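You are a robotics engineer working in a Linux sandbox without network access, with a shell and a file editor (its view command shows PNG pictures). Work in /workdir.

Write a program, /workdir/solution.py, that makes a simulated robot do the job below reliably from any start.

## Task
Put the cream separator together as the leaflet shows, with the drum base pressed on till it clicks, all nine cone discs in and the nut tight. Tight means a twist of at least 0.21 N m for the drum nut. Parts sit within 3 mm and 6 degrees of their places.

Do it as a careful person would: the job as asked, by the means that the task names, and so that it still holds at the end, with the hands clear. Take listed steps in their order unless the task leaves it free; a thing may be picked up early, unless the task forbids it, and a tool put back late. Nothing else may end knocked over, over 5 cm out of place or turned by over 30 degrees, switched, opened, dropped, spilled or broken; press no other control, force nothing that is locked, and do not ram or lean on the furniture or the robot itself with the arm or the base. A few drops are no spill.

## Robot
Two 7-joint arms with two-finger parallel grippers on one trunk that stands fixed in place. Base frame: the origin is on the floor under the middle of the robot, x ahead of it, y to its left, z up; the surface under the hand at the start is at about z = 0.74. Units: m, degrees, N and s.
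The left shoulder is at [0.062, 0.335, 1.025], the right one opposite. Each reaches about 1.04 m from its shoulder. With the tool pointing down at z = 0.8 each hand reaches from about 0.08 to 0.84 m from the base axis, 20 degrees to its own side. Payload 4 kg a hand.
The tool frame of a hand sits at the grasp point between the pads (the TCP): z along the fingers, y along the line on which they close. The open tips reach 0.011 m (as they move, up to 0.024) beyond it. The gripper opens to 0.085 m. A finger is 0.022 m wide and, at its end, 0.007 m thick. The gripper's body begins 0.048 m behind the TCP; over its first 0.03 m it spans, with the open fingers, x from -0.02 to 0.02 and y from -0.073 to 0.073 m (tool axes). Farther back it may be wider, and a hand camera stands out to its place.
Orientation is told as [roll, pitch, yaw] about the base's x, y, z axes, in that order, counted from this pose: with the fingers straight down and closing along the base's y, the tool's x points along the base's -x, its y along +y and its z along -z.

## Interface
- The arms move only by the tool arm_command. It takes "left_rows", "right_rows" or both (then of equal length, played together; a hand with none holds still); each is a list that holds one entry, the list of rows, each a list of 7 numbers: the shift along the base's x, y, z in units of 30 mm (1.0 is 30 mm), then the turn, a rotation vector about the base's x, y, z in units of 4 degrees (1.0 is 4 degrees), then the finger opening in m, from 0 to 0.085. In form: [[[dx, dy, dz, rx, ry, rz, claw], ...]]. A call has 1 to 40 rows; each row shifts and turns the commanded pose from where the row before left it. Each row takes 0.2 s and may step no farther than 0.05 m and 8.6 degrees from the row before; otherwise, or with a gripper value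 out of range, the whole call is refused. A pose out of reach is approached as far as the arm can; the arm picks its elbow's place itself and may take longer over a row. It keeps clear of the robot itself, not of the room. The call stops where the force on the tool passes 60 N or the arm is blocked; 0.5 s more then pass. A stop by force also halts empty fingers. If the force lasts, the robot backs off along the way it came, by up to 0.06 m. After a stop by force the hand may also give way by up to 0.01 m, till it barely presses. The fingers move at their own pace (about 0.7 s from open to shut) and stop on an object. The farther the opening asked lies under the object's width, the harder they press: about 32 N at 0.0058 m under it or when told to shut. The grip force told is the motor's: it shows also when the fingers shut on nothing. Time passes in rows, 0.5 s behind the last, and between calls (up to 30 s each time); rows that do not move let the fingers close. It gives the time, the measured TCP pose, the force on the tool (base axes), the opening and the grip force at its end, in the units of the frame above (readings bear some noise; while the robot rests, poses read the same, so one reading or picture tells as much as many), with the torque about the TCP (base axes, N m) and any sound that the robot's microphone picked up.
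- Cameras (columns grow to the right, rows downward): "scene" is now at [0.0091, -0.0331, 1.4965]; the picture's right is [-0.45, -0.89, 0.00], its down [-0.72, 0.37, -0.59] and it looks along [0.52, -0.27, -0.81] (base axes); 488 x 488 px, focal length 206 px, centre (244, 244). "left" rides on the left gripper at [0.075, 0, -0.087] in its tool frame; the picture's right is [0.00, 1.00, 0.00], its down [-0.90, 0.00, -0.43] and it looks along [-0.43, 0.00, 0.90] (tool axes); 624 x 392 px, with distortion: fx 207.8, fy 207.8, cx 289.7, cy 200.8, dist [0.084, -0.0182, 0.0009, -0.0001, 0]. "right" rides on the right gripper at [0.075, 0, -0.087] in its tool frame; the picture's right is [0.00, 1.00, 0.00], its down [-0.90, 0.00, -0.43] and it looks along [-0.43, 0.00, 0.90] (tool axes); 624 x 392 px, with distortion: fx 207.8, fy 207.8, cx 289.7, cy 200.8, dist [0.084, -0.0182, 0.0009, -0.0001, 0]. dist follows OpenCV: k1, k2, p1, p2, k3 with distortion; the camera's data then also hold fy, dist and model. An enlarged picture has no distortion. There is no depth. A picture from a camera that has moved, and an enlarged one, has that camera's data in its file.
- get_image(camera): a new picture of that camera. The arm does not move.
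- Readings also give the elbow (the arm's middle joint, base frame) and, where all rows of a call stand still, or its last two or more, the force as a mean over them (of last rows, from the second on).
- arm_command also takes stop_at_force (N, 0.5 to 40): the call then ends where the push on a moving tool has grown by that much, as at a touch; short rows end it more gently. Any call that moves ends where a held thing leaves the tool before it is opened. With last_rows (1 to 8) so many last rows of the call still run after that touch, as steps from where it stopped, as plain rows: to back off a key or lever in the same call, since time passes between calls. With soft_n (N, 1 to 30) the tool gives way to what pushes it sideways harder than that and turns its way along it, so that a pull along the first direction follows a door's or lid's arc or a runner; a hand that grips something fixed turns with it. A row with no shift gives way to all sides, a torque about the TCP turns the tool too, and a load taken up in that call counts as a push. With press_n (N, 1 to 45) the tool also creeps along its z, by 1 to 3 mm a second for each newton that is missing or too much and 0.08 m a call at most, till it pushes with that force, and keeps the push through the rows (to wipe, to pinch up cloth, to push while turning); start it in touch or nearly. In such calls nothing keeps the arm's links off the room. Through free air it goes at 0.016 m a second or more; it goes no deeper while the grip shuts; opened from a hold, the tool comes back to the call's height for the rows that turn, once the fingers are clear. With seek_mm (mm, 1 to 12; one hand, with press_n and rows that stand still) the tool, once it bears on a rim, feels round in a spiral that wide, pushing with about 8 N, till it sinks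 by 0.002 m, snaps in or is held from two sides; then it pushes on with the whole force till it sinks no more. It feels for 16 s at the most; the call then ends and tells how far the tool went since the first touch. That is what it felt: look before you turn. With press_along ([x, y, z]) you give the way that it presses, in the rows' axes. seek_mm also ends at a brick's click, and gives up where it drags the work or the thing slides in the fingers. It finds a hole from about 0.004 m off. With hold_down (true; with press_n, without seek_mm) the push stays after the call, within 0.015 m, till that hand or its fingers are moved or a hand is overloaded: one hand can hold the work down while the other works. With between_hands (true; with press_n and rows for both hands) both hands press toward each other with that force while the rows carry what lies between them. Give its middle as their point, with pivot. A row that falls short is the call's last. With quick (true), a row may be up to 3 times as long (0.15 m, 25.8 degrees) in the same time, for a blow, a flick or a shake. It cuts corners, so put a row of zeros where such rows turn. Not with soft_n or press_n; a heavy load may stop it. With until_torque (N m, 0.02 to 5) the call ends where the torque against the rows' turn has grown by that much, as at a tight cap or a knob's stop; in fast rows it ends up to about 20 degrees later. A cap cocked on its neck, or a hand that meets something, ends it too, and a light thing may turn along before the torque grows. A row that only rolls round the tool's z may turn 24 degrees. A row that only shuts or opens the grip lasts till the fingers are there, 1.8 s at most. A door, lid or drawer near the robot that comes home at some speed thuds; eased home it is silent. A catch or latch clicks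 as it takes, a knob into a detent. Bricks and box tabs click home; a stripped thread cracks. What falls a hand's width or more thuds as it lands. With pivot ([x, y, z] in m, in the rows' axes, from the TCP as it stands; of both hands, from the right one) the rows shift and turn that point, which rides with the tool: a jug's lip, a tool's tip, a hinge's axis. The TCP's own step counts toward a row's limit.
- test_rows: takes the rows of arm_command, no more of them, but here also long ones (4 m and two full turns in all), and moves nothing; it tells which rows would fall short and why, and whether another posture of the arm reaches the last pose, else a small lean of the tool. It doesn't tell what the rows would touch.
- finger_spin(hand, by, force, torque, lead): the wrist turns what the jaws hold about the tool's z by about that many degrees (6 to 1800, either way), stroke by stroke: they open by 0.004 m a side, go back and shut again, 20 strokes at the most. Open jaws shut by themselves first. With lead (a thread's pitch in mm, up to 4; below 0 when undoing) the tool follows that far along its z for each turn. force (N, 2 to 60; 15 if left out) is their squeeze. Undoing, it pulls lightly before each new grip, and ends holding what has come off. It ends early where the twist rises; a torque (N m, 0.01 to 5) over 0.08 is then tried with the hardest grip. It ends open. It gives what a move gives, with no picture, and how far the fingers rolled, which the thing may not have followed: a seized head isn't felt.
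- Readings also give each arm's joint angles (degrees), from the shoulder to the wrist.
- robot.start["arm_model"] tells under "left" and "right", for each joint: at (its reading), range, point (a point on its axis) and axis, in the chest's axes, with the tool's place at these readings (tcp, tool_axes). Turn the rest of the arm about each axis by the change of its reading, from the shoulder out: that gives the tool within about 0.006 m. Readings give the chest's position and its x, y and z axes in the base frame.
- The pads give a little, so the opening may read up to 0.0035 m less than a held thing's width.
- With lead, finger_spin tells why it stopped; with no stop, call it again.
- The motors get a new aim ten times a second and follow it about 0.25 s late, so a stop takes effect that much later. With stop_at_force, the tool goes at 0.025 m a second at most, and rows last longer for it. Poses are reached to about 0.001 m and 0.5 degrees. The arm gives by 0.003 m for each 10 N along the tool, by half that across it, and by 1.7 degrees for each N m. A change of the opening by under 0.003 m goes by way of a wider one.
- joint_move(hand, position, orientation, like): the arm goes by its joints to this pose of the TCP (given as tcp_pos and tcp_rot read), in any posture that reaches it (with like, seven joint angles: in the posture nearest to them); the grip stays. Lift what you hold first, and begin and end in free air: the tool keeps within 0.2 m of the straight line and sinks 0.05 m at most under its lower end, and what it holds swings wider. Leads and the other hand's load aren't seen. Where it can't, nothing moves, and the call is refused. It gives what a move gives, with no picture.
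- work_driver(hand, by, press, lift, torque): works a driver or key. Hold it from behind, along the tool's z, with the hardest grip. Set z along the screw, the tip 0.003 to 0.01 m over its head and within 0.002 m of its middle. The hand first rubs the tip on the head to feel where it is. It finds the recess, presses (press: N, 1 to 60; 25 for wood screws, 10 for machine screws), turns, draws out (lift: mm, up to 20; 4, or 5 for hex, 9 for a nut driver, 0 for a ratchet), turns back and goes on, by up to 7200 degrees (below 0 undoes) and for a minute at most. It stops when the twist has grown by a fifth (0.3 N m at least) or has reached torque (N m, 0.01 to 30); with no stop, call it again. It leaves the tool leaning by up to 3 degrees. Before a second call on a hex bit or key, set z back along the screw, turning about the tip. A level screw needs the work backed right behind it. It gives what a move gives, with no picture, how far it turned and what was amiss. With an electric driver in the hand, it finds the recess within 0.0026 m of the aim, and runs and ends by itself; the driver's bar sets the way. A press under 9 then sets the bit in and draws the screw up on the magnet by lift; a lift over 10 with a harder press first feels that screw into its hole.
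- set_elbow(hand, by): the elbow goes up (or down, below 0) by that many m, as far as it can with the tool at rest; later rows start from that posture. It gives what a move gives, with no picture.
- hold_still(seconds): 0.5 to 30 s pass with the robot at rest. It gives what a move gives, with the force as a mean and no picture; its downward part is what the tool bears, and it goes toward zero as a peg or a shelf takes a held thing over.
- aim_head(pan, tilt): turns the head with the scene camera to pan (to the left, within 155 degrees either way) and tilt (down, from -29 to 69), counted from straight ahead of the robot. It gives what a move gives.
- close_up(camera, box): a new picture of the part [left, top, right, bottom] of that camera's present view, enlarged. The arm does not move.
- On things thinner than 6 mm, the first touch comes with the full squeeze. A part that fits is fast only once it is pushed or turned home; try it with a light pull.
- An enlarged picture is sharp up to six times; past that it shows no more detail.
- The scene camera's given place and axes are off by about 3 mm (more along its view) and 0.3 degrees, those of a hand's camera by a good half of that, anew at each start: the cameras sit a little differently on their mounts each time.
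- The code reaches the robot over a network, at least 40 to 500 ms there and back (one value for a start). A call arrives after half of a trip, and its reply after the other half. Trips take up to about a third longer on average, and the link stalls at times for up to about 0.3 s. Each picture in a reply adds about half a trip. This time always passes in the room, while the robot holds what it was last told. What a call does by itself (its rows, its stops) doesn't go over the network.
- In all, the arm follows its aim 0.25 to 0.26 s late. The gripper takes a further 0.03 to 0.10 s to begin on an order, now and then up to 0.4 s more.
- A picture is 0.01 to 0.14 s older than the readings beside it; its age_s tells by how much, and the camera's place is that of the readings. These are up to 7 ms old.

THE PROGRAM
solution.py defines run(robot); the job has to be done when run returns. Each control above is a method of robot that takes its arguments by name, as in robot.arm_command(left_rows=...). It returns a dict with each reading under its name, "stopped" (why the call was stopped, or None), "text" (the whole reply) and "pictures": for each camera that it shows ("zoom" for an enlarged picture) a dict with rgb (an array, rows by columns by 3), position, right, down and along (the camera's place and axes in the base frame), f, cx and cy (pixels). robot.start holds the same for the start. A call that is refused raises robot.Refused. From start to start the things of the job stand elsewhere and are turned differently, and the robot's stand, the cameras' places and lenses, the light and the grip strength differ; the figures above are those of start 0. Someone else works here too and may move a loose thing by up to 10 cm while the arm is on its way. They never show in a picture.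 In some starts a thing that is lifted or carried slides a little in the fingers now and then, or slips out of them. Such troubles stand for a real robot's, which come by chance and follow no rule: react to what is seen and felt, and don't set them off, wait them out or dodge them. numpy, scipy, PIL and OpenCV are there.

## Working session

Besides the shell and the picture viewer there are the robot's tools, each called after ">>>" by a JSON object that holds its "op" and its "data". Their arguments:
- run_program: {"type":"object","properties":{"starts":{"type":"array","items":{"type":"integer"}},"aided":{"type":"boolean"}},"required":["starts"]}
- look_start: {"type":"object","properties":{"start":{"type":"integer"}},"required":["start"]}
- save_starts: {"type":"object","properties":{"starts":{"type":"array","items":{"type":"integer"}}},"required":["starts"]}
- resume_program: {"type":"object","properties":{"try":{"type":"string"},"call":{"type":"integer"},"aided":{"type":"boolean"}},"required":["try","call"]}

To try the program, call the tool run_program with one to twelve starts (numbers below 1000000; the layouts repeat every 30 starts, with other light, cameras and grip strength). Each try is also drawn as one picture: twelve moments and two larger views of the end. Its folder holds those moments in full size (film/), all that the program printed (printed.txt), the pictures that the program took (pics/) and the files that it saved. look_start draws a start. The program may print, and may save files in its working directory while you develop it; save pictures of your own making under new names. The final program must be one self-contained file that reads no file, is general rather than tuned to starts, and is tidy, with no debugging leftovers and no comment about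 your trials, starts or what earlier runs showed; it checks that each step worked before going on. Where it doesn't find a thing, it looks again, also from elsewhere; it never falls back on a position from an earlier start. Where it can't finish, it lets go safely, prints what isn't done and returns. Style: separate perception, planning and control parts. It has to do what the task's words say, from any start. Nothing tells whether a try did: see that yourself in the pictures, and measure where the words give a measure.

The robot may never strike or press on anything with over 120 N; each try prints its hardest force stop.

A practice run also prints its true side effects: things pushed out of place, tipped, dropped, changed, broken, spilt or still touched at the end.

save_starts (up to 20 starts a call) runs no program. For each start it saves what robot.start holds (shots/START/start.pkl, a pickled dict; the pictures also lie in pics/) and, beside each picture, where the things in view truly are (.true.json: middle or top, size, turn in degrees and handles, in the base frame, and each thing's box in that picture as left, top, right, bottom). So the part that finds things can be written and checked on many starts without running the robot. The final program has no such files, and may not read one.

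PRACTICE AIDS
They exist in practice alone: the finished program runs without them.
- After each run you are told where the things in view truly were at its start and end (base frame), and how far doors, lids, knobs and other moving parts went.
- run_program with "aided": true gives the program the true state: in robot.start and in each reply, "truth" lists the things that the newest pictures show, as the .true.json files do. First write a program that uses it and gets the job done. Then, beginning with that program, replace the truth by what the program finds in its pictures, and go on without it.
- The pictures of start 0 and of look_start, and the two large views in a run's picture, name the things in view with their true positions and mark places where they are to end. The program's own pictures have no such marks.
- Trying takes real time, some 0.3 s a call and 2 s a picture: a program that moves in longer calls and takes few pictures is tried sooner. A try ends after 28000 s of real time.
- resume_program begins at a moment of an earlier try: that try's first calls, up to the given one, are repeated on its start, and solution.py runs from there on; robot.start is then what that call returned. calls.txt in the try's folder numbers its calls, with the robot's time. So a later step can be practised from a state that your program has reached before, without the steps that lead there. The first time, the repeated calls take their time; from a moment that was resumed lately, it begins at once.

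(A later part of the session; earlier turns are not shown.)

```bash
cd /workdir/dev; wc -l src/*; ls; ls ../runs; cat src/10_geometry.py src/20_kit.py
```

```text
  246 src/10_geometry.py
  130 src/20_kit.py
  201 src/30_perception.py
  229 src/32_search.py
  360 src/40_planning.py
  197 src/50_control.py
  534 src/60_job.py
 1897 total
ba.py
ba1.py
ba2.py
ba3.py
ba4.py
build.py
dbg.py
e1.py
ed.py
h2.py
hooks.py
hough.py
lg.sh
lib0.py
m2.py
m3.py
m4.py
m5.py
mont.py
sep.py
src
survey_test.py
t.py
t2.py
t3.py
tools.py
x1.py
x2.py
x3.py
x4.py
002_start1
003_start1
004_start1
005_start1
006_start1
007_start0
007_start10
007_start11
007_start12
007_start2
007_start3
007_start4
007_start5
007_start6
007_start7
007_start8
007_start9
008_start0
009_start0
010_start0
010_start4
011_start0
011_start4
012_start4
013_start1
013_start2
013_start3
013_start4
014_start1
015_start1
015_start2
016_start1
"""Puts the cream separator together as its leaflet shows.

Every part is found with the hand cameras by fitting its edges, looked at again just before it is
taken, measured once more in the fingers, set on the stack under force watch and checked in its seat.

Lengths are in mm and angles in degrees. A hand's frame has its origin at the TCP, y along the line
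on which the fingers close and z up along the hand; its camera sits on the -x side.

Sections: geometry, the kit, perception, planning, control, the job.
"""
from contextlib import suppress
from copy import copy
from dataclasses import dataclass
from functools import cached_property, lru_cache
from itertools import chain, islice, product

import cv2
import numpy as np
from scipy import ndimage
from scipy.spatial.transform import Rotation

# ======================================================================================================
# Geometry
# ======================================================================================================

UP = np.array([0.0, 0.0, 1.0])


def unit(vectors):
    return vectors / (np.linalg.norm(vectors, axis=-1, keepdims=True) + 1e-12)


def wrapped(angle):
    return (angle + 180.0) % 360.0 - 180.0


def angle_between(one, other):
    return np.degrees(np.arccos(np.clip((unit(one) * unit(other)).sum(-1), -1, 1)))


def bearing(vector):
    return np.degrees(np.arctan2(vector[1], vector[0]))


def turned(roll=0.0, pitch=0.0, yaw=0.0):
    return Rotation.from_euler('xyz', [roll, pitch, yaw], degrees=True).as_matrix()


class Pose:
    """A place `p` and a turn `R`, or a batch of them. `pose @ other` chains poses or carries points."""

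    def __init__(self, p=(0, 0, 0), R=None):
        self.p = np.array(p, float)
        self.R = np.eye(3) if R is None else np.array(R, float)

    def __matmul__(self, other):
        if isinstance(other, Pose):
            return Pose(self.p + (self.R @ other.p[..., None])[..., 0], self.R @ other.R)
        return np.asarray(other) @ self.R.T + self.p

    def __getitem__(self, index):
        return Pose(self.p[index], self.R[index])

    @property
    def inverse(self):
        return Pose(-self.p @ self.R, self.R.T)

    @property
    def axis(self):
        return self.R[..., 2]

    @property
    def tilt(self):
        return angle_between(self.axis, UP)

    @property
    def heading(self):
        return bearing(self.R[:, 0])

    def shifted(self, shift):
        return Pose(self.p + shift, self.R)

    def stepped(self, step, pivot=None):
        """The pose after a shift step[:3] and a turn step[3:] about the pivot, both in base axes."""
        pivot = self.p if pivot is None else pivot
        turn = Rotation.from_rotvec(step[3:], degrees=True).as_matrix()
        return Pose(pivot + step[:3] + turn @ (self.p - pivot), turn @ self.R)

    def step_to(self, other):
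        return np.r_[other.p - self.p, Rotation.from_matrix(other.R @ self.R.T).as_rotvec(degrees=True)]

    def aligned(self, axis, pivot=None):
        """The pose after the smallest turn that brings its z along the axis."""
        return self.stepped(np.r_[0, 0, 0, unit(np.cross(self.axis, axis)) * angle_between(self.axis, axis)], pivot)

    def raised(self, height):
        """The pose moved along its own z."""
        return self.shifted(height * self.axis)

    def spun(self, angles):
        """The pose turned about its own z; a batch for several angles."""
        return self @ yawed(angles)

    def upright(self):
        return Pose(self.p, turned(yaw=self.heading))


def yawed(angles, place=(0, 0, 0)):
    turns = Rotation.from_rotvec(np.multiply.outer(angles, UP), degrees=True).as_matrix()
    return Pose(np.broadcast_to(place, turns.shape[:-1]), turns)


def round_points(radius, height, count):
    angle = np.arange(count) * 2 * np.pi / count
    return np.stack([radius * np.cos(angle), radius * np.sin(angle), np.full(count, float(height))], 1)


def line_points(start, end, gap):
    start, end = np.array(start, float), np.array(end, float)
    return np.linspace(start, end, int(np.ceil(np.linalg.norm(end - start) / gap)) + 1)


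@dataclass(eq=False)
class Shape:
    """A solid made of an outline (r, z) turned about z and of blocks (low corner, high corner).

    What a camera sees of it: circles (r, z), the flanks of turned walls ((r, z), (r, z)) and
    straight edges (start, end); its colour shows on the circles (r, z) of its faces.
    Blocks and edges may be rounded.
    """
    name: str
    colour: str = 'plain'
    outline: tuple = ()
    blocks: tuple = ()
    circles: tuple = ()
    walls: tuple = ()
    edges: tuple = ()
    faces: tuple = ()
    rounding: float = 0.0

    GRID = 0.25
    BORDER = 30.0

    @cached_property
    def _section(self):
        """Signed distance to the outline, as a table over z and r."""
        corners = np.array(self.outline, float)
        low = np.array([-corners[:, 0].max() - self.BORDER, corners[:, 1].min() - self.BORDER])
        columns, rows = np.ceil((corners.max(0) + self.BORDER - low) / self.GRID).astype(int)
        solid = np.zeros((rows, columns), np.uint8)
        for side in (1, -1):
            cv2.fillPoly(solid, [np.round((corners * (side, 1) - low) / self.GRID).astype(np.int32)], 1)
        table = ndimage.distance_transform_edt(1 - solid) - ndimage.distance_transform_edt(solid) * solid + solid
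        return table.astype(np.float32) * self.GRID, low

    def distance(self, points):
        """Signed distance of points, given in the shape's frame, from its surface."""
        nearest = np.full(points.shape[:-1], np.inf)
        if self.outline:
            table, low = self._section
            column = (np.hypot(points[..., 0], points[..., 1]) - low[0]) / self.GRID + 0.5
            row = (points[..., 2] - low[1]) / self.GRID + 0.5
            i, j = np.clip(row, 0, table.shape[0] - 1), np.minimum(column, table.shape[1] - 1)
            nearest = table[i.astype(int), j.astype(int)] + np.hypot(row - i, column - j) * self.GRID
        for low, high in self.blocks:
            beyond = np.maximum(low - points, points - high) + self.rounding
            nearest = np.minimum(nearest, np.linalg.norm(np.maximum(beyond, 0), axis=-1)
                                 + np.minimum(beyond.max(-1), 0) - self.rounding)
        return nearest

    @lru_cache(maxsize=None)
    def skin(self, gap=8.0):
        """Points all over the surface."""
        points = []
        for start, end in zip(self.outline, self.outline[1:] + self.outline[:1]):
            points += [round_points(r, z, int(2 * np.pi * r / gap) + 1) for r, z in line_points(start, end, gap)[1:]]
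        for low, high in self.blocks:
            grid = np.array(list(product(*[line_points(a, b, gap) for a, b in zip(low, high)])))
            points.append(grid[(np.isclose(grid, low) | np.isclose(grid, high)).any(1)])
        return np.concatenate(points)

    @cached_property
    def ball(self):
        """Middle and radius of a ball that holds the shape."""
        corners = np.concatenate([round_points(r, z, 16) for r, z in self.outline]
                                 + [list(product(*zip(low, high))) for low, high in self.blocks])
        middle = (corners.min(0) + corners.max(0)) / 2
        return middle, np.linalg.norm(corners - middle, axis=1).max()

    @cached_property
    def face_points(self):
        return np.concatenate([round_points(radius, height, 16) for radius, height in self.faces])

    def contour(self, eye):
        """Points, and the directions there, of the lines that may show from the eye."""
        gap = np.clip(self.ball[1] / 18, 1.2, 8.0)
        points, directions = [], []
        for radius, height in self.circles:
            ring = round_points(radius, height, int(np.clip(2 * np.pi * radius / gap, 20, 96)))
            points.append(ring)
            directions.append(np.cross(UP, ring) / radius)
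        lines = [np.add((start, end), side * unit(np.cross(eye - start, eye - end)))
                 for (start, end), side in product(self.edges, {self.rounding, -self.rounding})]
        lines = [line for line in lines if not self.rounding or self.distance(line).max() > -0.01]
        for (r0, z0), (r1, z1) in self.walls:
            cosine = (r0 + (r1 - r0) / (z1 - z0) * (eye[2] - z0)) / np.hypot(eye[0], eye[1])
            for side in (1, -1) if abs(cosine) < 0.97 else ():
                around = turned(yaw=bearing(eye) + side * np.degrees(np.arccos(cosine)))
                lines.append((around @ (r0, 0, z0), around @ (r1, 0, z1)))
        for start, end in lines:
            along = line_points(start, end, gap * 0.6)
            points.append((along[1:] + along[:-1]) / 2)
            directions.append(unit(np.diff(along, axis=0)))
        return np.concatenate(points), np.concatenate(directions)


@dataclass(eq=False)
class Thing:
    shape: Shape
    pose: Pose

    @property
    def middle(self):
        return self.pose @ self.shape.ball[0]

    @property
    def radius(self):
        return self.shape.ball[1]

    def skin(self, gap=8.0):
        return self.pose @ self.shape.skin(gap)

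    def distance(self, points):
        return self.shape.distance(self.pose.inverse @ points)


def clearance(points, things, enough=30.0):
    """The least distance between the points and the things, up to `enough`."""
    least = enough
    for thing in things:
        near = points[np.linalg.norm(points - thing.middle, axis=-1) < thing.radius + least]
        if len(near):
            least = min(least, thing.distance(near).min())
    return least


# ======================================================================================================
# The kit. A part's frame has its origin in the middle of its underside and x toward its label or snout.
# ======================================================================================================

TABLE_HEIGHT = 740.0
MAT_THICKNESS = 8.0


def block_edges(low, high, inset=0.0):
    corners = sorted(set(product(*zip(np.add(low, inset), np.subtract(high, inset)))))
    return tuple((a, b) for a, b in product(corners, corners) if a < b and np.count_nonzero(np.subtract(a, b)) == 1)


def spout(name, colour):
    return Shape(
        name, colour,
        outline=((41.4, 0), (50.3, 0), (51.3, 5.6), (55.45, 5.6), (55.45, 32), (51.9, 31), (51.9, 9), (44.5, 9),
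                 (44.5, 18), (41.4, 18)),
        blocks=(((54, -9, 6), (79, 9, 16.5)), ((79, -9, 3), (103.5, 9, 13.5))),
        circles=((55.45, 31.95), (51.9, 30.9), (44.5, 18), (41.35, 18)),
        edges=(((59, -8.1, 20.3), (102.6, -8.1, 13.3)), ((59, 8.1, 20.3), (102.6, 8.1, 13.3))),
        faces=((53.7, 31.5), (48.2, 20), (42.9, 18)))


LABEL = ((59, -23.1, 12.2), (68.6, 23.1, 42))
HOUSING = Shape(
    'separator base',
    outline=((0, 0), (67.75, 0), (67.75, 8.4), (62.4, 45.5), (55.4, 56), (55.4, 109), (51.9, 108), (51.9, 56),
             (10.6, 56), (10.6, 61), (5.3, 61), (5.3, 70), (2.45, 77.5), (0, 77.5)),
    blocks=(LABEL,),
    circles=((55.4, 109), (51.9, 107.9), (10.6, 60.7), (51.9, 56), (55.35, 56), (67.75, 8.4), (2.45, 77.5)),
    edges=block_edges(*LABEL),
    faces=((53.6, 108.5), (25, 56)))
DRUM = Shape(
    'drum base',
    outline=((5.6, 0), (38.8, 0), (38.8, 12.9), (36.4, 12.9), (36.4, 4.9), (29.1, 4.9), (14.7, 18), (13.75, 21.6),
             (8, 21.6), (8, 92.3), (6, 95.9), (3.9, 95.9), (3.9, 19), (5.6, 17)),
    circles=((38.8, 12.9), (36.4, 12.9), (29.1, 4.9), (13.75, 21.6), (6, 95.9), (3.9, 95.9)),
    walls=(((8, 25), (8, 80)),),
    faces=((20, 13), (32, 9)))
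RING = Shape(
    'sealing ring', 'dark',
    outline=((29.85, 0), (34.9, 0), (34.9, 3.5), (29.85, 3.5)),
    circles=((34.9, 3.5), (29.85, 3.5), (29.85, 0.1), (34.9, 0.1)),
    faces=((32.4, 3.5),))
DISC = Shape(
    'cone disc',
    outline=((27.5, 0), (28.95, 0), (28.95, 1.9), (14, 13), (8.4, 13), (8.4, 11.5), (13.5, 11.5)),
    circles=((28.95, 1.85), (14, 12.9), (8.4, 12.95)),
    faces=((11.2, 13), (21, 7.8)))
TOP_DISC = Shape(
    'top disc', 'red',
    outline=((27.5, 0), (28.95, 0), (28.95, 1.8), (14, 13), (14, 27.5), (8.4, 27.5), (8.4, 11.5), (13.5, 11.5)),
    circles=((28.95, 1.75), (14, 27.45), (8.4, 27.45)), walls=(((14, 14), (14, 27)),),
    faces=((11.2, 27.5), (21, 7.8)))
HOOD = Shape(
    'drum hood',
    outline=((32, 0), (34.45, 0), (34.45, 46), (19, 61.2), (19, 73.1), (8.6, 73.1), (8.6, 69), (16.3, 69),
             (16.3, 60), (32, 44.5)),
    circles=((34.45, 46), (19, 73.1), (8.6, 73.1), (19, 61.2), (34.45, 0)), walls=(((34.45, 2), (34.45, 45)),),
    faces=((13.8, 73.1), (25.5, 55)))
NUT = Shape(
    'drum nut', 'brass',
    outline=((8.5, 0), (16, 0), (16, 12.1), (8.5, 12.1)),
    circles=((15, 12.1), (8.5, 12.1)),
    faces=((12, 12.1),))
MILK_SPOUT = spout('milk spout', 'blue')
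CREAM_SPOUT = spout('cream spout', 'yellow')
CHAMBER = Shape(
    'float chamber',
    outline=((0, 6), (48, 6), (48, 0), (50.5, 0), (51.5, 6), (55.4, 6), (55.4, 10), (34.4, 10), (34.4, 36),
             (31, 35), (31, 10), (0, 10)),
    circles=((55.4, 9.9), (34.4, 35.95), (30.95, 34.85), (55.4, 6), (34.4, 10), (31.1, 9.8), (3.85, 10)),
    faces=((45, 10), (18, 10)))
FLOAT = Shape(
    'float', 'orange',
    outline=((0, 0), (28.9, 0), (28.9, 10), (7, 12.3), (7, 22), (5.5, 23.7), (0, 23.7)),
    circles=((28.9, 10), (7, 12.3), (28.85, 2.9), (5.5, 23.7)),
    faces=((18, 11), (3, 23.7)))
BOWL = Shape(
    'bowl',
    outline=((5.1, 10), (35.2, 10), (35.2, 0), (39.3, 0), (39.3, 10), (66.4, 25.5), (75, 44), (75, 71), (72.85, 71),
             (72.85, 44), (64.65, 26.9), (40, 13), (10.4, 13), (10.4, 22.5), (7.3, 25), (5.1, 22.5)),
    circles=((75, 71.05), (72.85, 71.05), (40, 12.9), (64.65, 26.9), (7.2, 25.1)),
    faces=((25, 13), (51, 20)))
HANDLE = ((-5, -17, 65), (5, 17, 83))
PLUG = Shape(
    'plug', 'green',
    outline=((0, 0), (3.4, 0), (5, 3.5), (5, 15), (8, 15), (8, 19), (5, 22), (5, 66), (0, 66)),
    blocks=(HANDLE,), circles=((3.4, 0), (8, 15), (8, 19)),
    walls=(((3.4, 0), (5, 3.5)), ((5, 3.5), (5, 14.3)), ((8, 15), (8, 19)), ((5, 22), (5, 65))),
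    edges=block_edges(*HANDLE, 3), rounding=3.0,
    faces=((1, 8), (1, 30), (1, 50), (3, 73)))
SOCKET = Shape(
    'socket', 'teal',
    outline=((5.5, 0), (10.5, 0), (10.5, 16), (5.5, 16)), circles=((10.5, 16), (5.5, 16)),
    faces=((8, 16),))
LEAFLET = Shape('leaflet', blocks=(((0, -215, 0), (10, 215, 305)),), edges=block_edges((0, -210, 0), (0, 210, 300)))
LEAFLET_LEAN = 30.0
TABLE = Shape('table', blocks=(((100, -1200, -30), (1300, 800, 0)),))
PEG = Shape('peg', outline=((0, -18), (13, -18), (13, 11), (7, 11), (7, 18), (0, 18)))
RAILS = Shape('rails', blocks=(((-38, 17, -10), (38, 23, 0)), ((-38, -23, -10), (38, -17, 0)),
                               ((17, -38, -10), (23, 38, 0)), ((-23, -38, -10), (-17, 38, 0))))

# The parts in the leaflet's order.
ORDER = (DRUM, RING, *[DISC] * 9, TOP_DISC, HOOD, NUT, MILK_SPOUT, CREAM_SPOUT, CHAMBER, FLOAT, BOWL, PLUG)
RAISED = {DISC: 25.1, TOP_DISC: 25.1, RING: 17.0}  # parts that wait on pegs or rails, so high over the table


def tip_reach(opening):
    """How far the finger tips stand beyond the TCP."""
    return np.sqrt(57.3 ** 2 - (opening / 2 - 5.5) ** 2) - 32.7


@lru_cache(maxsize=None)
def fingers(opening):
    half, tip = opening / 2, -tip_reach(opening)
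    blocks = []
    for wide, thick, low, high in ((11, 7, 0, 42), (7.5, 12.5, 6, 42), (14, 32, 42, 60)):
        blocks.append(((-wide, half, tip + low), (wide, half + thick, tip + high)))
        blocks.append(((-wide, -half - thick, tip + low), (wide, -half, tip + high)))
    return Shape('fingers', blocks=tuple(blocks))


PALM = Shape(
    'palm', outline=((0, 90), (39, 90), (39, 140), (47, 140), (47, 340), (0, 340)),
    blocks=(((-20, -73, 48), (20, 73, 98)), ((-100, -25, 81), (-66, 25, 125)), ((-75, -45, 120), (-40, 45, 160)),
            ((30, -15, 80), (55, 15, 130))))
```

```bash
cd /workdir/dev; cat src/40_planning.py
```

```text
# ======================================================================================================
# Planning
# ======================================================================================================

UPPER_ARM, FOREARM, WRIST = 420.0, 314.0, 309.0
WIDE_OPEN = 85.0
ALL_ROUND = np.arange(0, 360, 15)


class Reach:
    """What an arm can do with its elbow up."""

    def __init__(self, shoulder):
        self.shoulder = shoulder

    def joints(self, hand):
        """The ways from the shoulder to the elbow and to the wrist."""
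        to_wrist = hand.p + WRIST * hand.axis - self.shoulder
        span, along = np.linalg.norm(to_wrist, axis=-1, keepdims=True), unit(to_wrist)
        ahead = (UPPER_ARM ** 2 - FOREARM ** 2 + span ** 2) / (2 * span)
        aside = np.sqrt(np.maximum(UPPER_ARM ** 2 - ahead ** 2, 0))
        return along * ahead + unit(UP - along * along[..., 2:]) * aside, to_wrist

    def strain(self, hand):
        """How near the arm is to its limits with the hand at this pose; infinite beyond them."""
        elbow, wrist = self.joints(hand)
        hinge = np.cross(wrist - elbow, -hand.axis)
        shares = np.abs([(np.linalg.norm(wrist, axis=-1) - 497) / 227,
                         (angle_between(wrist - elbow, -hand.axis) - 64) / 50,
                         angle_between(hinge, np.cross(UP, wrist)) / 120,
                         angle_between(hinge, -hand.R[..., 1]) / 165])
        return np.where(shares.max(0) < 1, (shares ** 8).sum(0), np.inf)

    def winding(self, hand, wrist_roll=0.0):
        """The hand's yaw, counted on so that the last joint never has to pass its stop between two poses."""
        middle = bearing(hand.p + WRIST * hand.axis - self.shoulder) + 180 + wrist_roll
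        return middle + wrapped(bearing(hand.R[:, 1]) - 90 - middle)


class Bench:
    """What stands where."""

    def __init__(self):
        self.table = Thing(TABLE, Pose(TABLE_HEIGHT * UP))
        self.mats, self.fixtures, self.loose, self.stack = [], [], [], []

    @property
    def ground(self):
        return [self.table, *self.mats]

    def standing(self, *but):
        return [thing for thing in self.fixtures + self.loose + self.stack if thing not in but]

    def obstacles(self, *but):
        return self.ground + self.standing(*but)

    def without(self, part):
        other = copy(self)
        other.loose = [thing for thing in self.loose if thing is not part]
        return other

    def over_stack(self, place):
        return np.linalg.norm((place - self.stack[0].pose.p)[:2]) < 65

    def level(self, places):
        """The height of the table or mat at these places."""
        probes = np.insert(np.asarray(places, float)[..., :2], 2, TABLE_HEIGHT + MAT_THICKNESS / 2, axis=-1)
        return TABLE_HEIGHT + MAT_THICKNESS * np.any([mat.distance(probes) < 0 for mat in self.mats], axis=0)

    def spots(self, centre, radius, gap):
        """Points on the ground round the centre."""
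        places = Sheet([centre - radius, centre + radius], gap).places.reshape(-1, 2)
        return np.insert(places, 2, self.level(places), axis=1)

    def missing(self, shape):
        return self.to_mount.count(shape) > sum(part.shape is shape for part in self.loose)

    def stacked(self, shape):
        return [thing for thing in self.stack if thing.shape is shape]

    @property
    def to_mount(self):
        return ORDER[len(self.stack[1:]):]

    def add_loose(self, part):
        """Notes a part, never sunk into the ground, and the peg or rails that it waits on."""
        points = part.skin()
        height = (points[:, 2] - self.level(points)).min()
        part.pose = part.pose.shifted(max(-height, 0) * UP)
        self.loose.append(part)
        if part.shape in RAISED and 4 < height < 30 and self.mats and clearance(part.pose.p[None], self.fixtures) > 20:
            mat = min(self.mats, key=lambda mat: np.linalg.norm(mat.pose.p - part.pose.p))
            self.fixtures.append(Thing(RAILS if part.shape is RING else PEG, Pose(part.pose.p, mat.pose.R)))

    def move_stack(self, member, pose):
        """Moves the stack over the table so that this member of it comes to the pose."""
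        motion = yawed(pose.heading, pose.p * (1, 1, 0)) @ yawed(member.pose.heading, member.pose.p * (1, 1, 0)).inverse
        for thing in self.stack:
            thing.pose = motion @ thing.pose


def top_of(things):
    return max(thing.skin()[:, 2].max() for thing in things)


def hand_points(opening, load=None):
    """Points all over the hand, and over what it holds, in the hand's frame."""
    return np.concatenate([fingers(round(opening)).skin(4.0), PALM.skin(14.0)] + ([load.skin()] if load else []))


@dataclass
class Hold:
    """Where the fingers take a part: across `width`, with their tips at height `tips`, never under `floor`.

    They open by `play` more than that, and may stay higher by `spare` where the ground is in their way.
    """
    width: float
    tips: float
    floor: float
    play: float
    most_lean: float = 40.0
    off_axis: float = 0.0
    spare: float = 0.0


HOLDS = {
    DRUM: Hold(16, 64, 50, 24), RING: Hold(70, -2.5, -8, 12, most_lean=30, spare=4.5),
    DISC: Hold(58, -3, -14, 14, spare=4.5), TOP_DISC: Hold(28, 15.5, 13.5, 16), HOOD: Hold(38, 62.5, 60.5, 16),
    NUT: Hold(32.2, 2.5, 2, 12, spare=4), CHAMBER: Hold(68.8, 15, 12.5, 14),
    FLOAT: Hold(14, 13.8, 13.3, 16, most_lean=30), BOWL: Hold(20.8, 15, 14.6, 16, most_lean=20),
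    MILK_SPOUT: Hold(4.0, 21, 20, 13, most_lean=20, off_axis=53.7),
    CREAM_SPOUT: Hold(4.0, 21, 20, 13, most_lean=20, off_axis=53.7)}


@dataclass
class Grip:
    hand: Pose  # in the part's frame
    width: float
    opening: float
    cost: float
    spare: float = 0.0
    grounded: bool = False  # whether the finger tips go down to the ground


def round_grips(shape):
    hold = HOLDS[shape]
    for lean in np.arange(0, hold.most_lean + 1, 10):
        contact = max(hold.tips + 4, hold.floor + 4 * np.cos(np.radians(lean)) + 11 * np.sin(np.radians(lean)))
        for side, yaw in product({hold.off_axis, -hold.off_axis}, ALL_ROUND):
            hand = Pose().spun(yaw) @ Pose((0, side, contact), turned(pitch=lean)).raised(tip_reach(hold.width) - 4)
            yield Grip(hand, hold.width, hold.width + hold.play, lean / 10, hold.spare)


def plug_grips(pose):
    """A standing plug is pinched from above; a lying one is taken aslant, by its handle or its stem."""
    if pose.tilt < 30:
        for lean, yaw in product((0, 15, 30), (90, 270)):
            hand = Pose().spun(yaw) @ Pose((0, 0, 70), turned(pitch=lean)).raised(tip_reach(10))
            yield Grip(hand, 10.0, 28.0, lean / 10)
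        return
    top_up = Pose().spun(0 if pose.R[2, 0] > 0 else 180)
    for slant, flip, (width, place, cost) in product((35, 45, 60, 75, 90, 105), (0, 180), ((34, 61, 0), (10, 35, 1))):
        tips = (11 * abs(np.cos(np.radians(slant))) - 5, 0, place + slant / 9)
        hand = top_up @ Pose(tips, turned(pitch=slant)).raised(tip_reach(width)).spun(flip)
        lean = (pose @ hand).tilt
        yield Grip(hand, width, width + 12, cost + lean / 30 + max(slant - 45, 0) / 45 + flip / 180, spare=3.5)


def grips(part):
    return plug_grips(part.pose) if part.shape is PLUG else round_grips(part.shape)


def over_ground(grip, part, bench):
    """The grip, raised where the shut fingers would go into the ground; None if that takes too much."""
    hand = part.pose @ grip.hand
    tips = hand @ np.concatenate([fingers(round(opening)).skin(4.0) for opening in (grip.width, grip.opening)])
    depth = (bench.level(tips) - tips[:, 2]).max()
    if depth < -1.2:
        return grip
    if depth > grip.spare:
        return None
    return Grip(part.pose.inverse @ hand.shifted(depth * UP), grip.width, grip.width + 9, grip.cost, grounded=True)


@dataclass
class Goal:
    """Where a part is to be set down from above."""
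    base: Thing  # what it comes to rest on, or is guided by
    choices: Pose  # the poses that it may have, in the frame of the base
    entry: float  # the height over them at which it may first touch
    staging: float  # a height over them at which it is clear of everything
    most_lean: float = 90.0  # of the hand

    @property
    def poses(self):
        return self.base.pose @ self.choices


# For each part: the part that guides it, its height on that when seated, and when it may first touch.
SEATS = {
    DRUM: (HOUSING, 61.2, 78), RING: (DRUM, 5.2, 50), DISC: (DRUM, 13.1, 85), TOP_DISC: (DRUM, 12.2, 85),
    HOOD: (DRUM, 8.5, 65), NUT: (DRUM, 81.4, 96), MILK_SPOUT: (HOUSING, 103.1, 140),
    CREAM_SPOUT: (MILK_SPOUT, 26.0, 33), CHAMBER: (CREAM_SPOUT, 26.0, 33), FLOAT: (CHAMBER, 10.2, 37),
    BOWL: (CHAMBER, 27.0, 37), PLUG: (BOWL, 10.0, 26)}
DISC_PITCH = 4.0
HEADINGS = {MILK_SPOUT: [-50], CREAM_SPOUT: [50], PLUG: [0, 180]}  # from the label's, as the leaflet shows them


def seat_for(shape, bench):
    guide_shape, height, entry = SEATS[shape]
    guide = bench.stacked(guide_shape)[0]
    if shape in (DISC, TOP_DISC):
        height += DISC_PITCH * len(bench.stacked(DISC))
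    headings = np.add(HEADINGS.get(shape, ALL_ROUND), bench.stack[0].pose.heading - guide.pose.heading)
    staging = top_of(bench.stack) + 22 - guide.pose.p[2] - height
    return Goal(guide, yawed(headings, height * UP), entry - height, staging, 3.0 if shape is NUT else 90.0)


def resting_place(shape, pose, bench):
    """The goal of putting a part down in this pose."""
    return Goal(bench.table, bench.table.pose.inverse @ pose.spun([0] if shape in HEADINGS else ALL_ROUND), 20.0, 45.0)


def plan_setting(reach, goal, load, opening, bench, hand_now):
    """The best of the goal's poses for this load, as (cost, index), or None."""
    hands = goal.poses @ load.pose.inverse
    costs = (reach.strain(hands) + reach.strain(hands.shifted(goal.staging * UP))
             + angle_between(hands.R[..., 1], hand_now.R[:, 1]) / 180)
    costs[hands.tilt > goal.most_lean] = np.inf
    others = [thing for thing in bench.standing(*bench.stack) if thing.shape not in (PEG, RAILS)]
    points = hand_points(opening)
    for index in np.argsort(costs):
        if np.isinf(costs[index]):
            break
        if clearance(hands[index] @ points, others, 8) > 6 and clearance(hands[index] @ points, bench.ground, 3) > -5:
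            return costs[index], index
    return None


def free_way_in(part, grip, bench):
    """The room that the open hand has on its way down to this grip."""
    points = part.pose @ grip.hand @ hand_points(grip.opening)
    points = np.concatenate([points + height * UP for height in (0, 6, 12, 20, 30)])
    if clearance(points, [part], 3) < 0.4 or clearance(points + 2 * UP, bench.ground, 3) < 0:
        return 0.0
    return clearance(points, bench.standing(part), 12)


def plan_grip(reach, part, goal, bench, hand_now, most_cost=np.inf):
    """The best grip with which this arm can take the part and bring it to the goal: (cost, grip) or None."""
    bench, options = bench.without(part), []
    for grip in grips(part):
        hand = part.pose @ grip.hand
        options.append((grip.cost + reach.strain(hand) + reach.strain(hand.shifted(HOVER * UP))
                        + angle_between(hand.R[:, 1], hand_now.R[:, 1]) / 180, grip))
    best = None
    for cost, grip in sorted(options, key=lambda option: option[0]):
        if cost >= most_cost:
            break
        grip = over_ground(grip, part, bench)
        setting = grip and plan_setting(reach, goal, Thing(part.shape, grip.hand.inverse), grip.width + 8, bench,
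                                        part.pose @ grip.hand)
        if setting and cost + setting[0] < most_cost:
            room = free_way_in(part, grip, bench)
            if room > 1.5 and cost + setting[0] + 6 / room - 0.5 < most_cost:
                most_cost = cost + setting[0] + 6 / room - 0.5
                best = most_cost, grip
    return best


def lowest_release(hand, opening, bench):
    """How far over this pose the hand has to stay to be clear of the stack and the ground, or None."""
    tips, skin = hand @ fingers(round(opening)).skin(4.0), np.concatenate([thing.skin() for thing in bench.stack])
    for height in np.arange(0, 60, 1.0):
        if (clearance(tips + height * UP, bench.stack + bench.ground, 3) > 0.5
                and Thing(PALM, hand.shifted(height * UP)).distance(skin).min() > 3):
            return height
    return None


def free_places(part, bench, near):
    """Poses in which the part could lie flat and well clear of the rest, at the four places nearest to a point."""
    lying = Pose((-41, 0, 8.8), turned(pitch=92.7)) if part.shape is PLUG else Pose()
    if part.shape is PLUG and part.pose.R[2, 0] > 0:
        lying = lying.spun(180)
    width = np.hypot(*(lying @ part.shape.skin())[:, :2].T).max() + 6
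    outline = cv2.convexHull(np.concatenate([mat.skin(100.0) for mat in bench.mats])[:, :2].astype(np.float32))

    def free(spot):
        cover = spot + np.concatenate([round_points(radius, 10, 24) for radius in (width, width / 2, 0)])
        return (cv2.pointPolygonTest(outline, tuple(spot[:2]), True) > width and (bench.level(cover) == spot[2]).all()
                and clearance(cover, bench.standing(part), 40) > 25)

    spots = sorted(bench.spots(near, 400.0, 40.0), key=lambda spot: np.linalg.norm(spot - near))
    return [yawed(heading, spot) @ lying for spot in islice(filter(free, spots), 4)
            for heading in (ALL_ROUND[::2] if part.shape in HEADINGS else [0])]


HOVER = 70.0
# Lines of sight in the hand's frame that pass the fingers; the last one passes any load too.
AHEAD, TO_LEFT, TO_RIGHT, BESIDE = unit(np.array([(24, 0, -100), (20, 70, -100), (20, -70, -100), (-8, 75, -100)]))


def plan_view(reach, eye, point, sight, points, bench, hand_now, earlier=()):
    """A pose of the hand, unlike the earlier ones, at which the sight from its camera ends at the point, or None."""
    options = []
    for lean, yaw in product((-15, 0, 15, 30, 45), ALL_ROUND):
        turn = turned(pitch=lean, yaw=yaw)
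        hand = Pose(point - turn @ (eye + sight), turn)
        cost = reach.strain(hand) + abs(lean) / 45 + np.linalg.norm(hand_now.step_to(hand)[3:]) / 180
        for other in earlier:
            cost += 3 * np.exp(-(np.linalg.norm(other.step_to(hand)[3:]) / 70) ** 2)
            cost += 3 * np.exp(-(angle_between(other @ eye - point, hand @ eye - point) / 22) ** 2)
        options.append((cost, hand))
    for cost, hand in sorted(options, key=lambda option: option[0]):
        if np.isfinite(cost) and clearance(hand @ points, bench.obstacles()) > 20:
            return hand
    return None


def sweep(start, end, turn, shares):
    """Poses at these shares of the straight way from start to end, on which the hand yaws by `turn`."""
    step = start.step_to(end.stepped(np.r_[0, 0, 0, -turn * UP]))
    return [start.stepped(step * share).stepped(np.r_[0, 0, 0, turn * share * UP]) for share in shares]


def plan_route(reach, start, end, turn, points, obstacles):
    """The lowest clear way up, across and down, as legs (from, to, yaw), or None.

    Where a leaning hand cannot go so high, it crosses upright.
    """
    def clear(pose):
        return clearance(pose @ points, obstacles, 13) > 12

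    def lifted(pose, level):
        return pose.shifted(max(level - pose.p[2], 0) * UP)

    def way(one, other, yaw):
        step = one.step_to(other)
        count = int(max(np.linalg.norm(step[:3]) / 15, abs(yaw) / 8, angle_between(one.axis, other.axis) / 4))
        return sweep(one, other, yaw, np.linspace(0, 1, count + 2))

    def stops(pose, level, upright):
        if not upright or pose.tilt < 3:
            return [pose, lifted(pose, level)]
        free = next(filter(clear, (pose.shifted(height * UP) for height in range(0, 150, 15))), pose)
        return [pose, free, lifted(free.aligned(UP), level)]

    fallback = None
    for level, upright in product(max(start.p[2], end.p[2]) + np.arange(0, 300, 15), (False, True)):
        up, down = stops(start, level, upright), stops(end, level, upright)[::-1]
        legs = [*zip(up, up[1:], [0, 0]), (up[-1], down[0], turn), *zip(down, down[1:], [0, 0])]
        reachable = all(np.isfinite(reach.strain(pose)) for leg in legs for pose in way(*leg)[1:-1])
        if (reachable or not fallback) and all(clear(pose) for leg in legs[1:-1] for pose in way(*leg)):
            if reachable:
                return legs
            fallback = legs
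    return fallback
```

```bash
cd /workdir/dev; cat src/50_control.py
```

```text
# ======================================================================================================
# Control
# ======================================================================================================


class Setback(Exception):
    """A step did not work; it may be tried again. `lost_at` is where the part went missing, if it did."""

    def __init__(self, message, lost_at=None):
        super().__init__(message)
        self.lost_at = lost_at


class Link:
    """The robot and its newest readings."""

    def __init__(self, robot):
        self.robot, self.readings = robot, robot.start
        self.sounds = []

    def call(self, control, **arguments):
        try:
            reply = getattr(self.robot, control)(**arguments)
        except self.robot.Refused as refusal:
            raise Setback(f'{control} was refused: {refusal}') from refusal
        if 'left_tcp_pos' in reply:
            self.readings = reply
        self.sounds += [line for line in reply['text'].splitlines() if line.startswith('heard')]
        return reply

    def wide_picture(self, camera):
        pictures = self.robot.start['pictures']
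        return pictures[camera] if camera in pictures else self.call('get_image', camera=camera)['pictures'][camera]

    def close_up(self, camera, box):
        return self.call('close_up', camera=camera, box=[int(edge) for edge in box])['pictures']['zoom']


class Arm:
    """One arm with its gripper and camera. `load` is what it holds, placed in the hand's frame."""

    ROWS_A_CALL = 40

    def __init__(self, link, side):
        self.link, self.side = link, side
        self.sign = 1 if side == 'left' else -1
        start = link.robot.start
        shoulder = start['chest position'] + np.array(start['arm_model'][side]['point'][1]) @ start['chest axes']
        self.reach = Reach(1000 * shoulder)
        self.lens = link.wide_picture(side)
        self.camera = Camera(self.lens)
        self.mount = self.pose.inverse @ told_pose(self.lens)
        self.aim = self.pose  # the pose that the hand scatters about
        self.opening = WIDE_OPEN
        self.load, self.load_width = None, 0.0

    def reading(self, name):
        return np.array(self.link.readings[f'{self.side}_{name}'], float)

    @property
    def pose(self):
        return Pose(1000 * self.reading('tcp_pos'), turned(*self.reading('tcp_rot')))

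    @property
    def width(self):
        return 1000 * float(self.reading('gripper_width'))

    @property
    def load_pose(self):
        return self.pose @ self.load.pose

    @property
    def points(self):
        return hand_points(max(self.width, self.opening), self.load)

    def turn_to(self, goal):
        """By how much the hand has to yaw to come to the goal."""
        return self.reach.winding(goal) - self.reach.winding(self.pose, -self.sign * self.reading('joint angles')[6])

    def command(self, steps, **options):
        rows = [[*map(float, step / (30, 30, 30, 4, 4, 4)), float(self.opening) / 1000] for step in steps]
        reply = self.link.call('arm_command', **{f'{self.side}_rows': [rows]}, **options)
        self.check_load(reply)
        return reply['stopped']

    def play(self, poses, **options):
        """Takes the hand through the poses, one a row. Returns why it stopped early, if it did."""
        for first in range(0, len(poses), self.ROWS_A_CALL):
            way = [self.aim, *poses[first:first + self.ROWS_A_CALL]]
            try:
                stopped = self.command([before.step_to(after) for before, after in zip(way, way[1:])], **options)
            finally:
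                miss = way[-1].step_to(self.pose)
                self.aim = way[-1].stepped(0.35 * miss) if np.linalg.norm(miss) < 2.8 else self.pose
            if stopped or np.linalg.norm(miss[:3]) > 7 or np.linalg.norm(miss[3:]) > 4:
                self.aim = self.pose
                return stopped or 'out of reach'
        return None

    def press(self, force, drag=(0, 0, 0)):
        """Presses straight down with this force, and drags the hand along meanwhile."""
        try:
            self.command([np.r_[drag, 0, 0, 0] / 8] * 8, press_n=force, press_along=[0, 0, -1])
        finally:
            self.aim = self.pose

    def check_load(self, reply):
        if self.load and ('left the tool' in (reply['stopped'] or '') or self.width < self.load_width - 3):
            lost, self.load = Thing(self.load.shape, self.load_pose), None
            raise Setback(f'the {lost.shape.name} left the fingers', lost.middle)

    @staticmethod
    def leg(start, end, turn=0.0, stride=42.0):
        """Row poses for a straight move that starts and ends softly, with a rest behind it."""
        swing = abs(turn) + np.linalg.norm(start.step_to(Pose(R=turned(yaw=-turn) @ end.R))[3:])
        count = int(1.5 * max(np.linalg.norm(end.p - start.p) / stride, swing / 8.2)) + 1
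        shares = np.arange(1, count + 1) / count
        return [*sweep(start, end, turn, shares ** 2 * (3 - 2 * shares)), end]

    def go(self, poses):
        """A move through free air."""
        stopped = self.play(poses)
        if stopped:
            raise Setback(f'the {self.side} arm did not get there: {stopped}')

    def glide(self, goal, stride=25.0):
        self.go(self.leg(self.aim, goal, stride=stride))

    def raise_elbow(self):
        """Keeps the arm in the posture that the plans count on, high over everything."""
        sag = (self.reach.shoulder + self.reach.joints(self.pose)[0] - 1000 * self.reading('elbow'))[2]
        if sag > 15:
            self.check_load(self.link.call('set_elbow', hand=self.side, by=float(sag / 1000)))
            self.aim = self.pose

    def travel(self, goal, obstacles):
        """Goes to the goal: up, across and down."""
        if not self.load:
            self.raise_elbow()
        legs = plan_route(self.reach, self.aim, goal, self.turn_to(goal), self.points, obstacles)
        if legs is None:
            raise Setback(f'the {self.side} arm has no clear way')
        strides = [20.0] + [42.0] * (len(legs) - 2) + [25.0]
        self.go([pose for leg, stride in zip(legs, strides) if leg[2] or np.linalg.norm(leg[0].step_to(leg[1])) > 0.1
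                 for pose in self.leg(*leg, stride)] or [goal])
        if not self.load:
            self.raise_elbow()

    def settle(self, goal, within=0.3):
        """Creeps to the goal in short moves, which are the most exact."""
        for _ in range(5):
            miss = self.pose.step_to(goal)
            if np.linalg.norm(miss[:2]) < within and abs(miss[2]) < 2 * within and np.linalg.norm(miss[3:]) < 0.6:
                return
            if self.play(self.leg(self.aim, goal, stride=6.0)):
                return

    def feel(self, goal, force, stride=4.0):
        """Moves straight to the goal, unless the hand meets something. Returns whether it did."""
        step = self.pose.step_to(goal)
        count = int(max(np.linalg.norm(step[:3]) / stride, np.linalg.norm(step[3:]) / 2)) + 1
        return bool(self.play(sweep(self.aim, goal, 0, np.arange(1, count + 1) / count), stop_at_force=force))

    def set_fingers(self, opening):
        self.opening = float(np.clip(opening, 0, WIDE_OPEN))
        self.command([np.zeros(6)])

    def let_go(self, opening):
        self.load = None
        self.set_fingers(opening)

    def spin(self, angle, torque, pitch):
        """Screws what stands between the fingers. Returns whether the twist rose; the fingers end open."""
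        self.load = None
        reply = self.link.call('finger_spin', hand=self.side, by=angle, torque=torque, lead=np.sign(angle) * pitch)
        self.aim, self.opening = self.pose, self.width
        return 'rose to the torque' in (reply['stopped'] or '')

    def view(self, box):
        view = View(self.link.close_up(self.side, box), self.camera)
        view.hiders = [Thing(fingers(round(self.width)), self.pose)]
        return view

    def look(self, points):
        """An enlarged picture that holds these points."""
        local = (self.pose @ self.mount).inverse @ points
        lens = self.lens
        matrix = np.array([[lens['f'], 0, lens['cx']], [0, lens['fy'], lens['cy']], [0, 0, 1]])
        local[:, 2] = np.maximum(local[:, 2], 0.5 * np.linalg.norm(local[:, :2], axis=1))
        pixels = cv2.projectPoints(local, np.zeros(3), np.zeros(3), matrix, np.array(lens['dist'], float))[0][:, 0]
        size = np.array(lens['rgb'].shape[1::-1])
        middle, half = (pixels.min(0) + pixels.max(0)) / 2, np.ptp(pixels, axis=0) / 2 + 3
        half = size * np.clip((half / size).max(), 1 / 12, 0.45)
        middle = np.clip(middle, half, size - half)
        return self.view([*(middle - half), *(middle + half)])
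```

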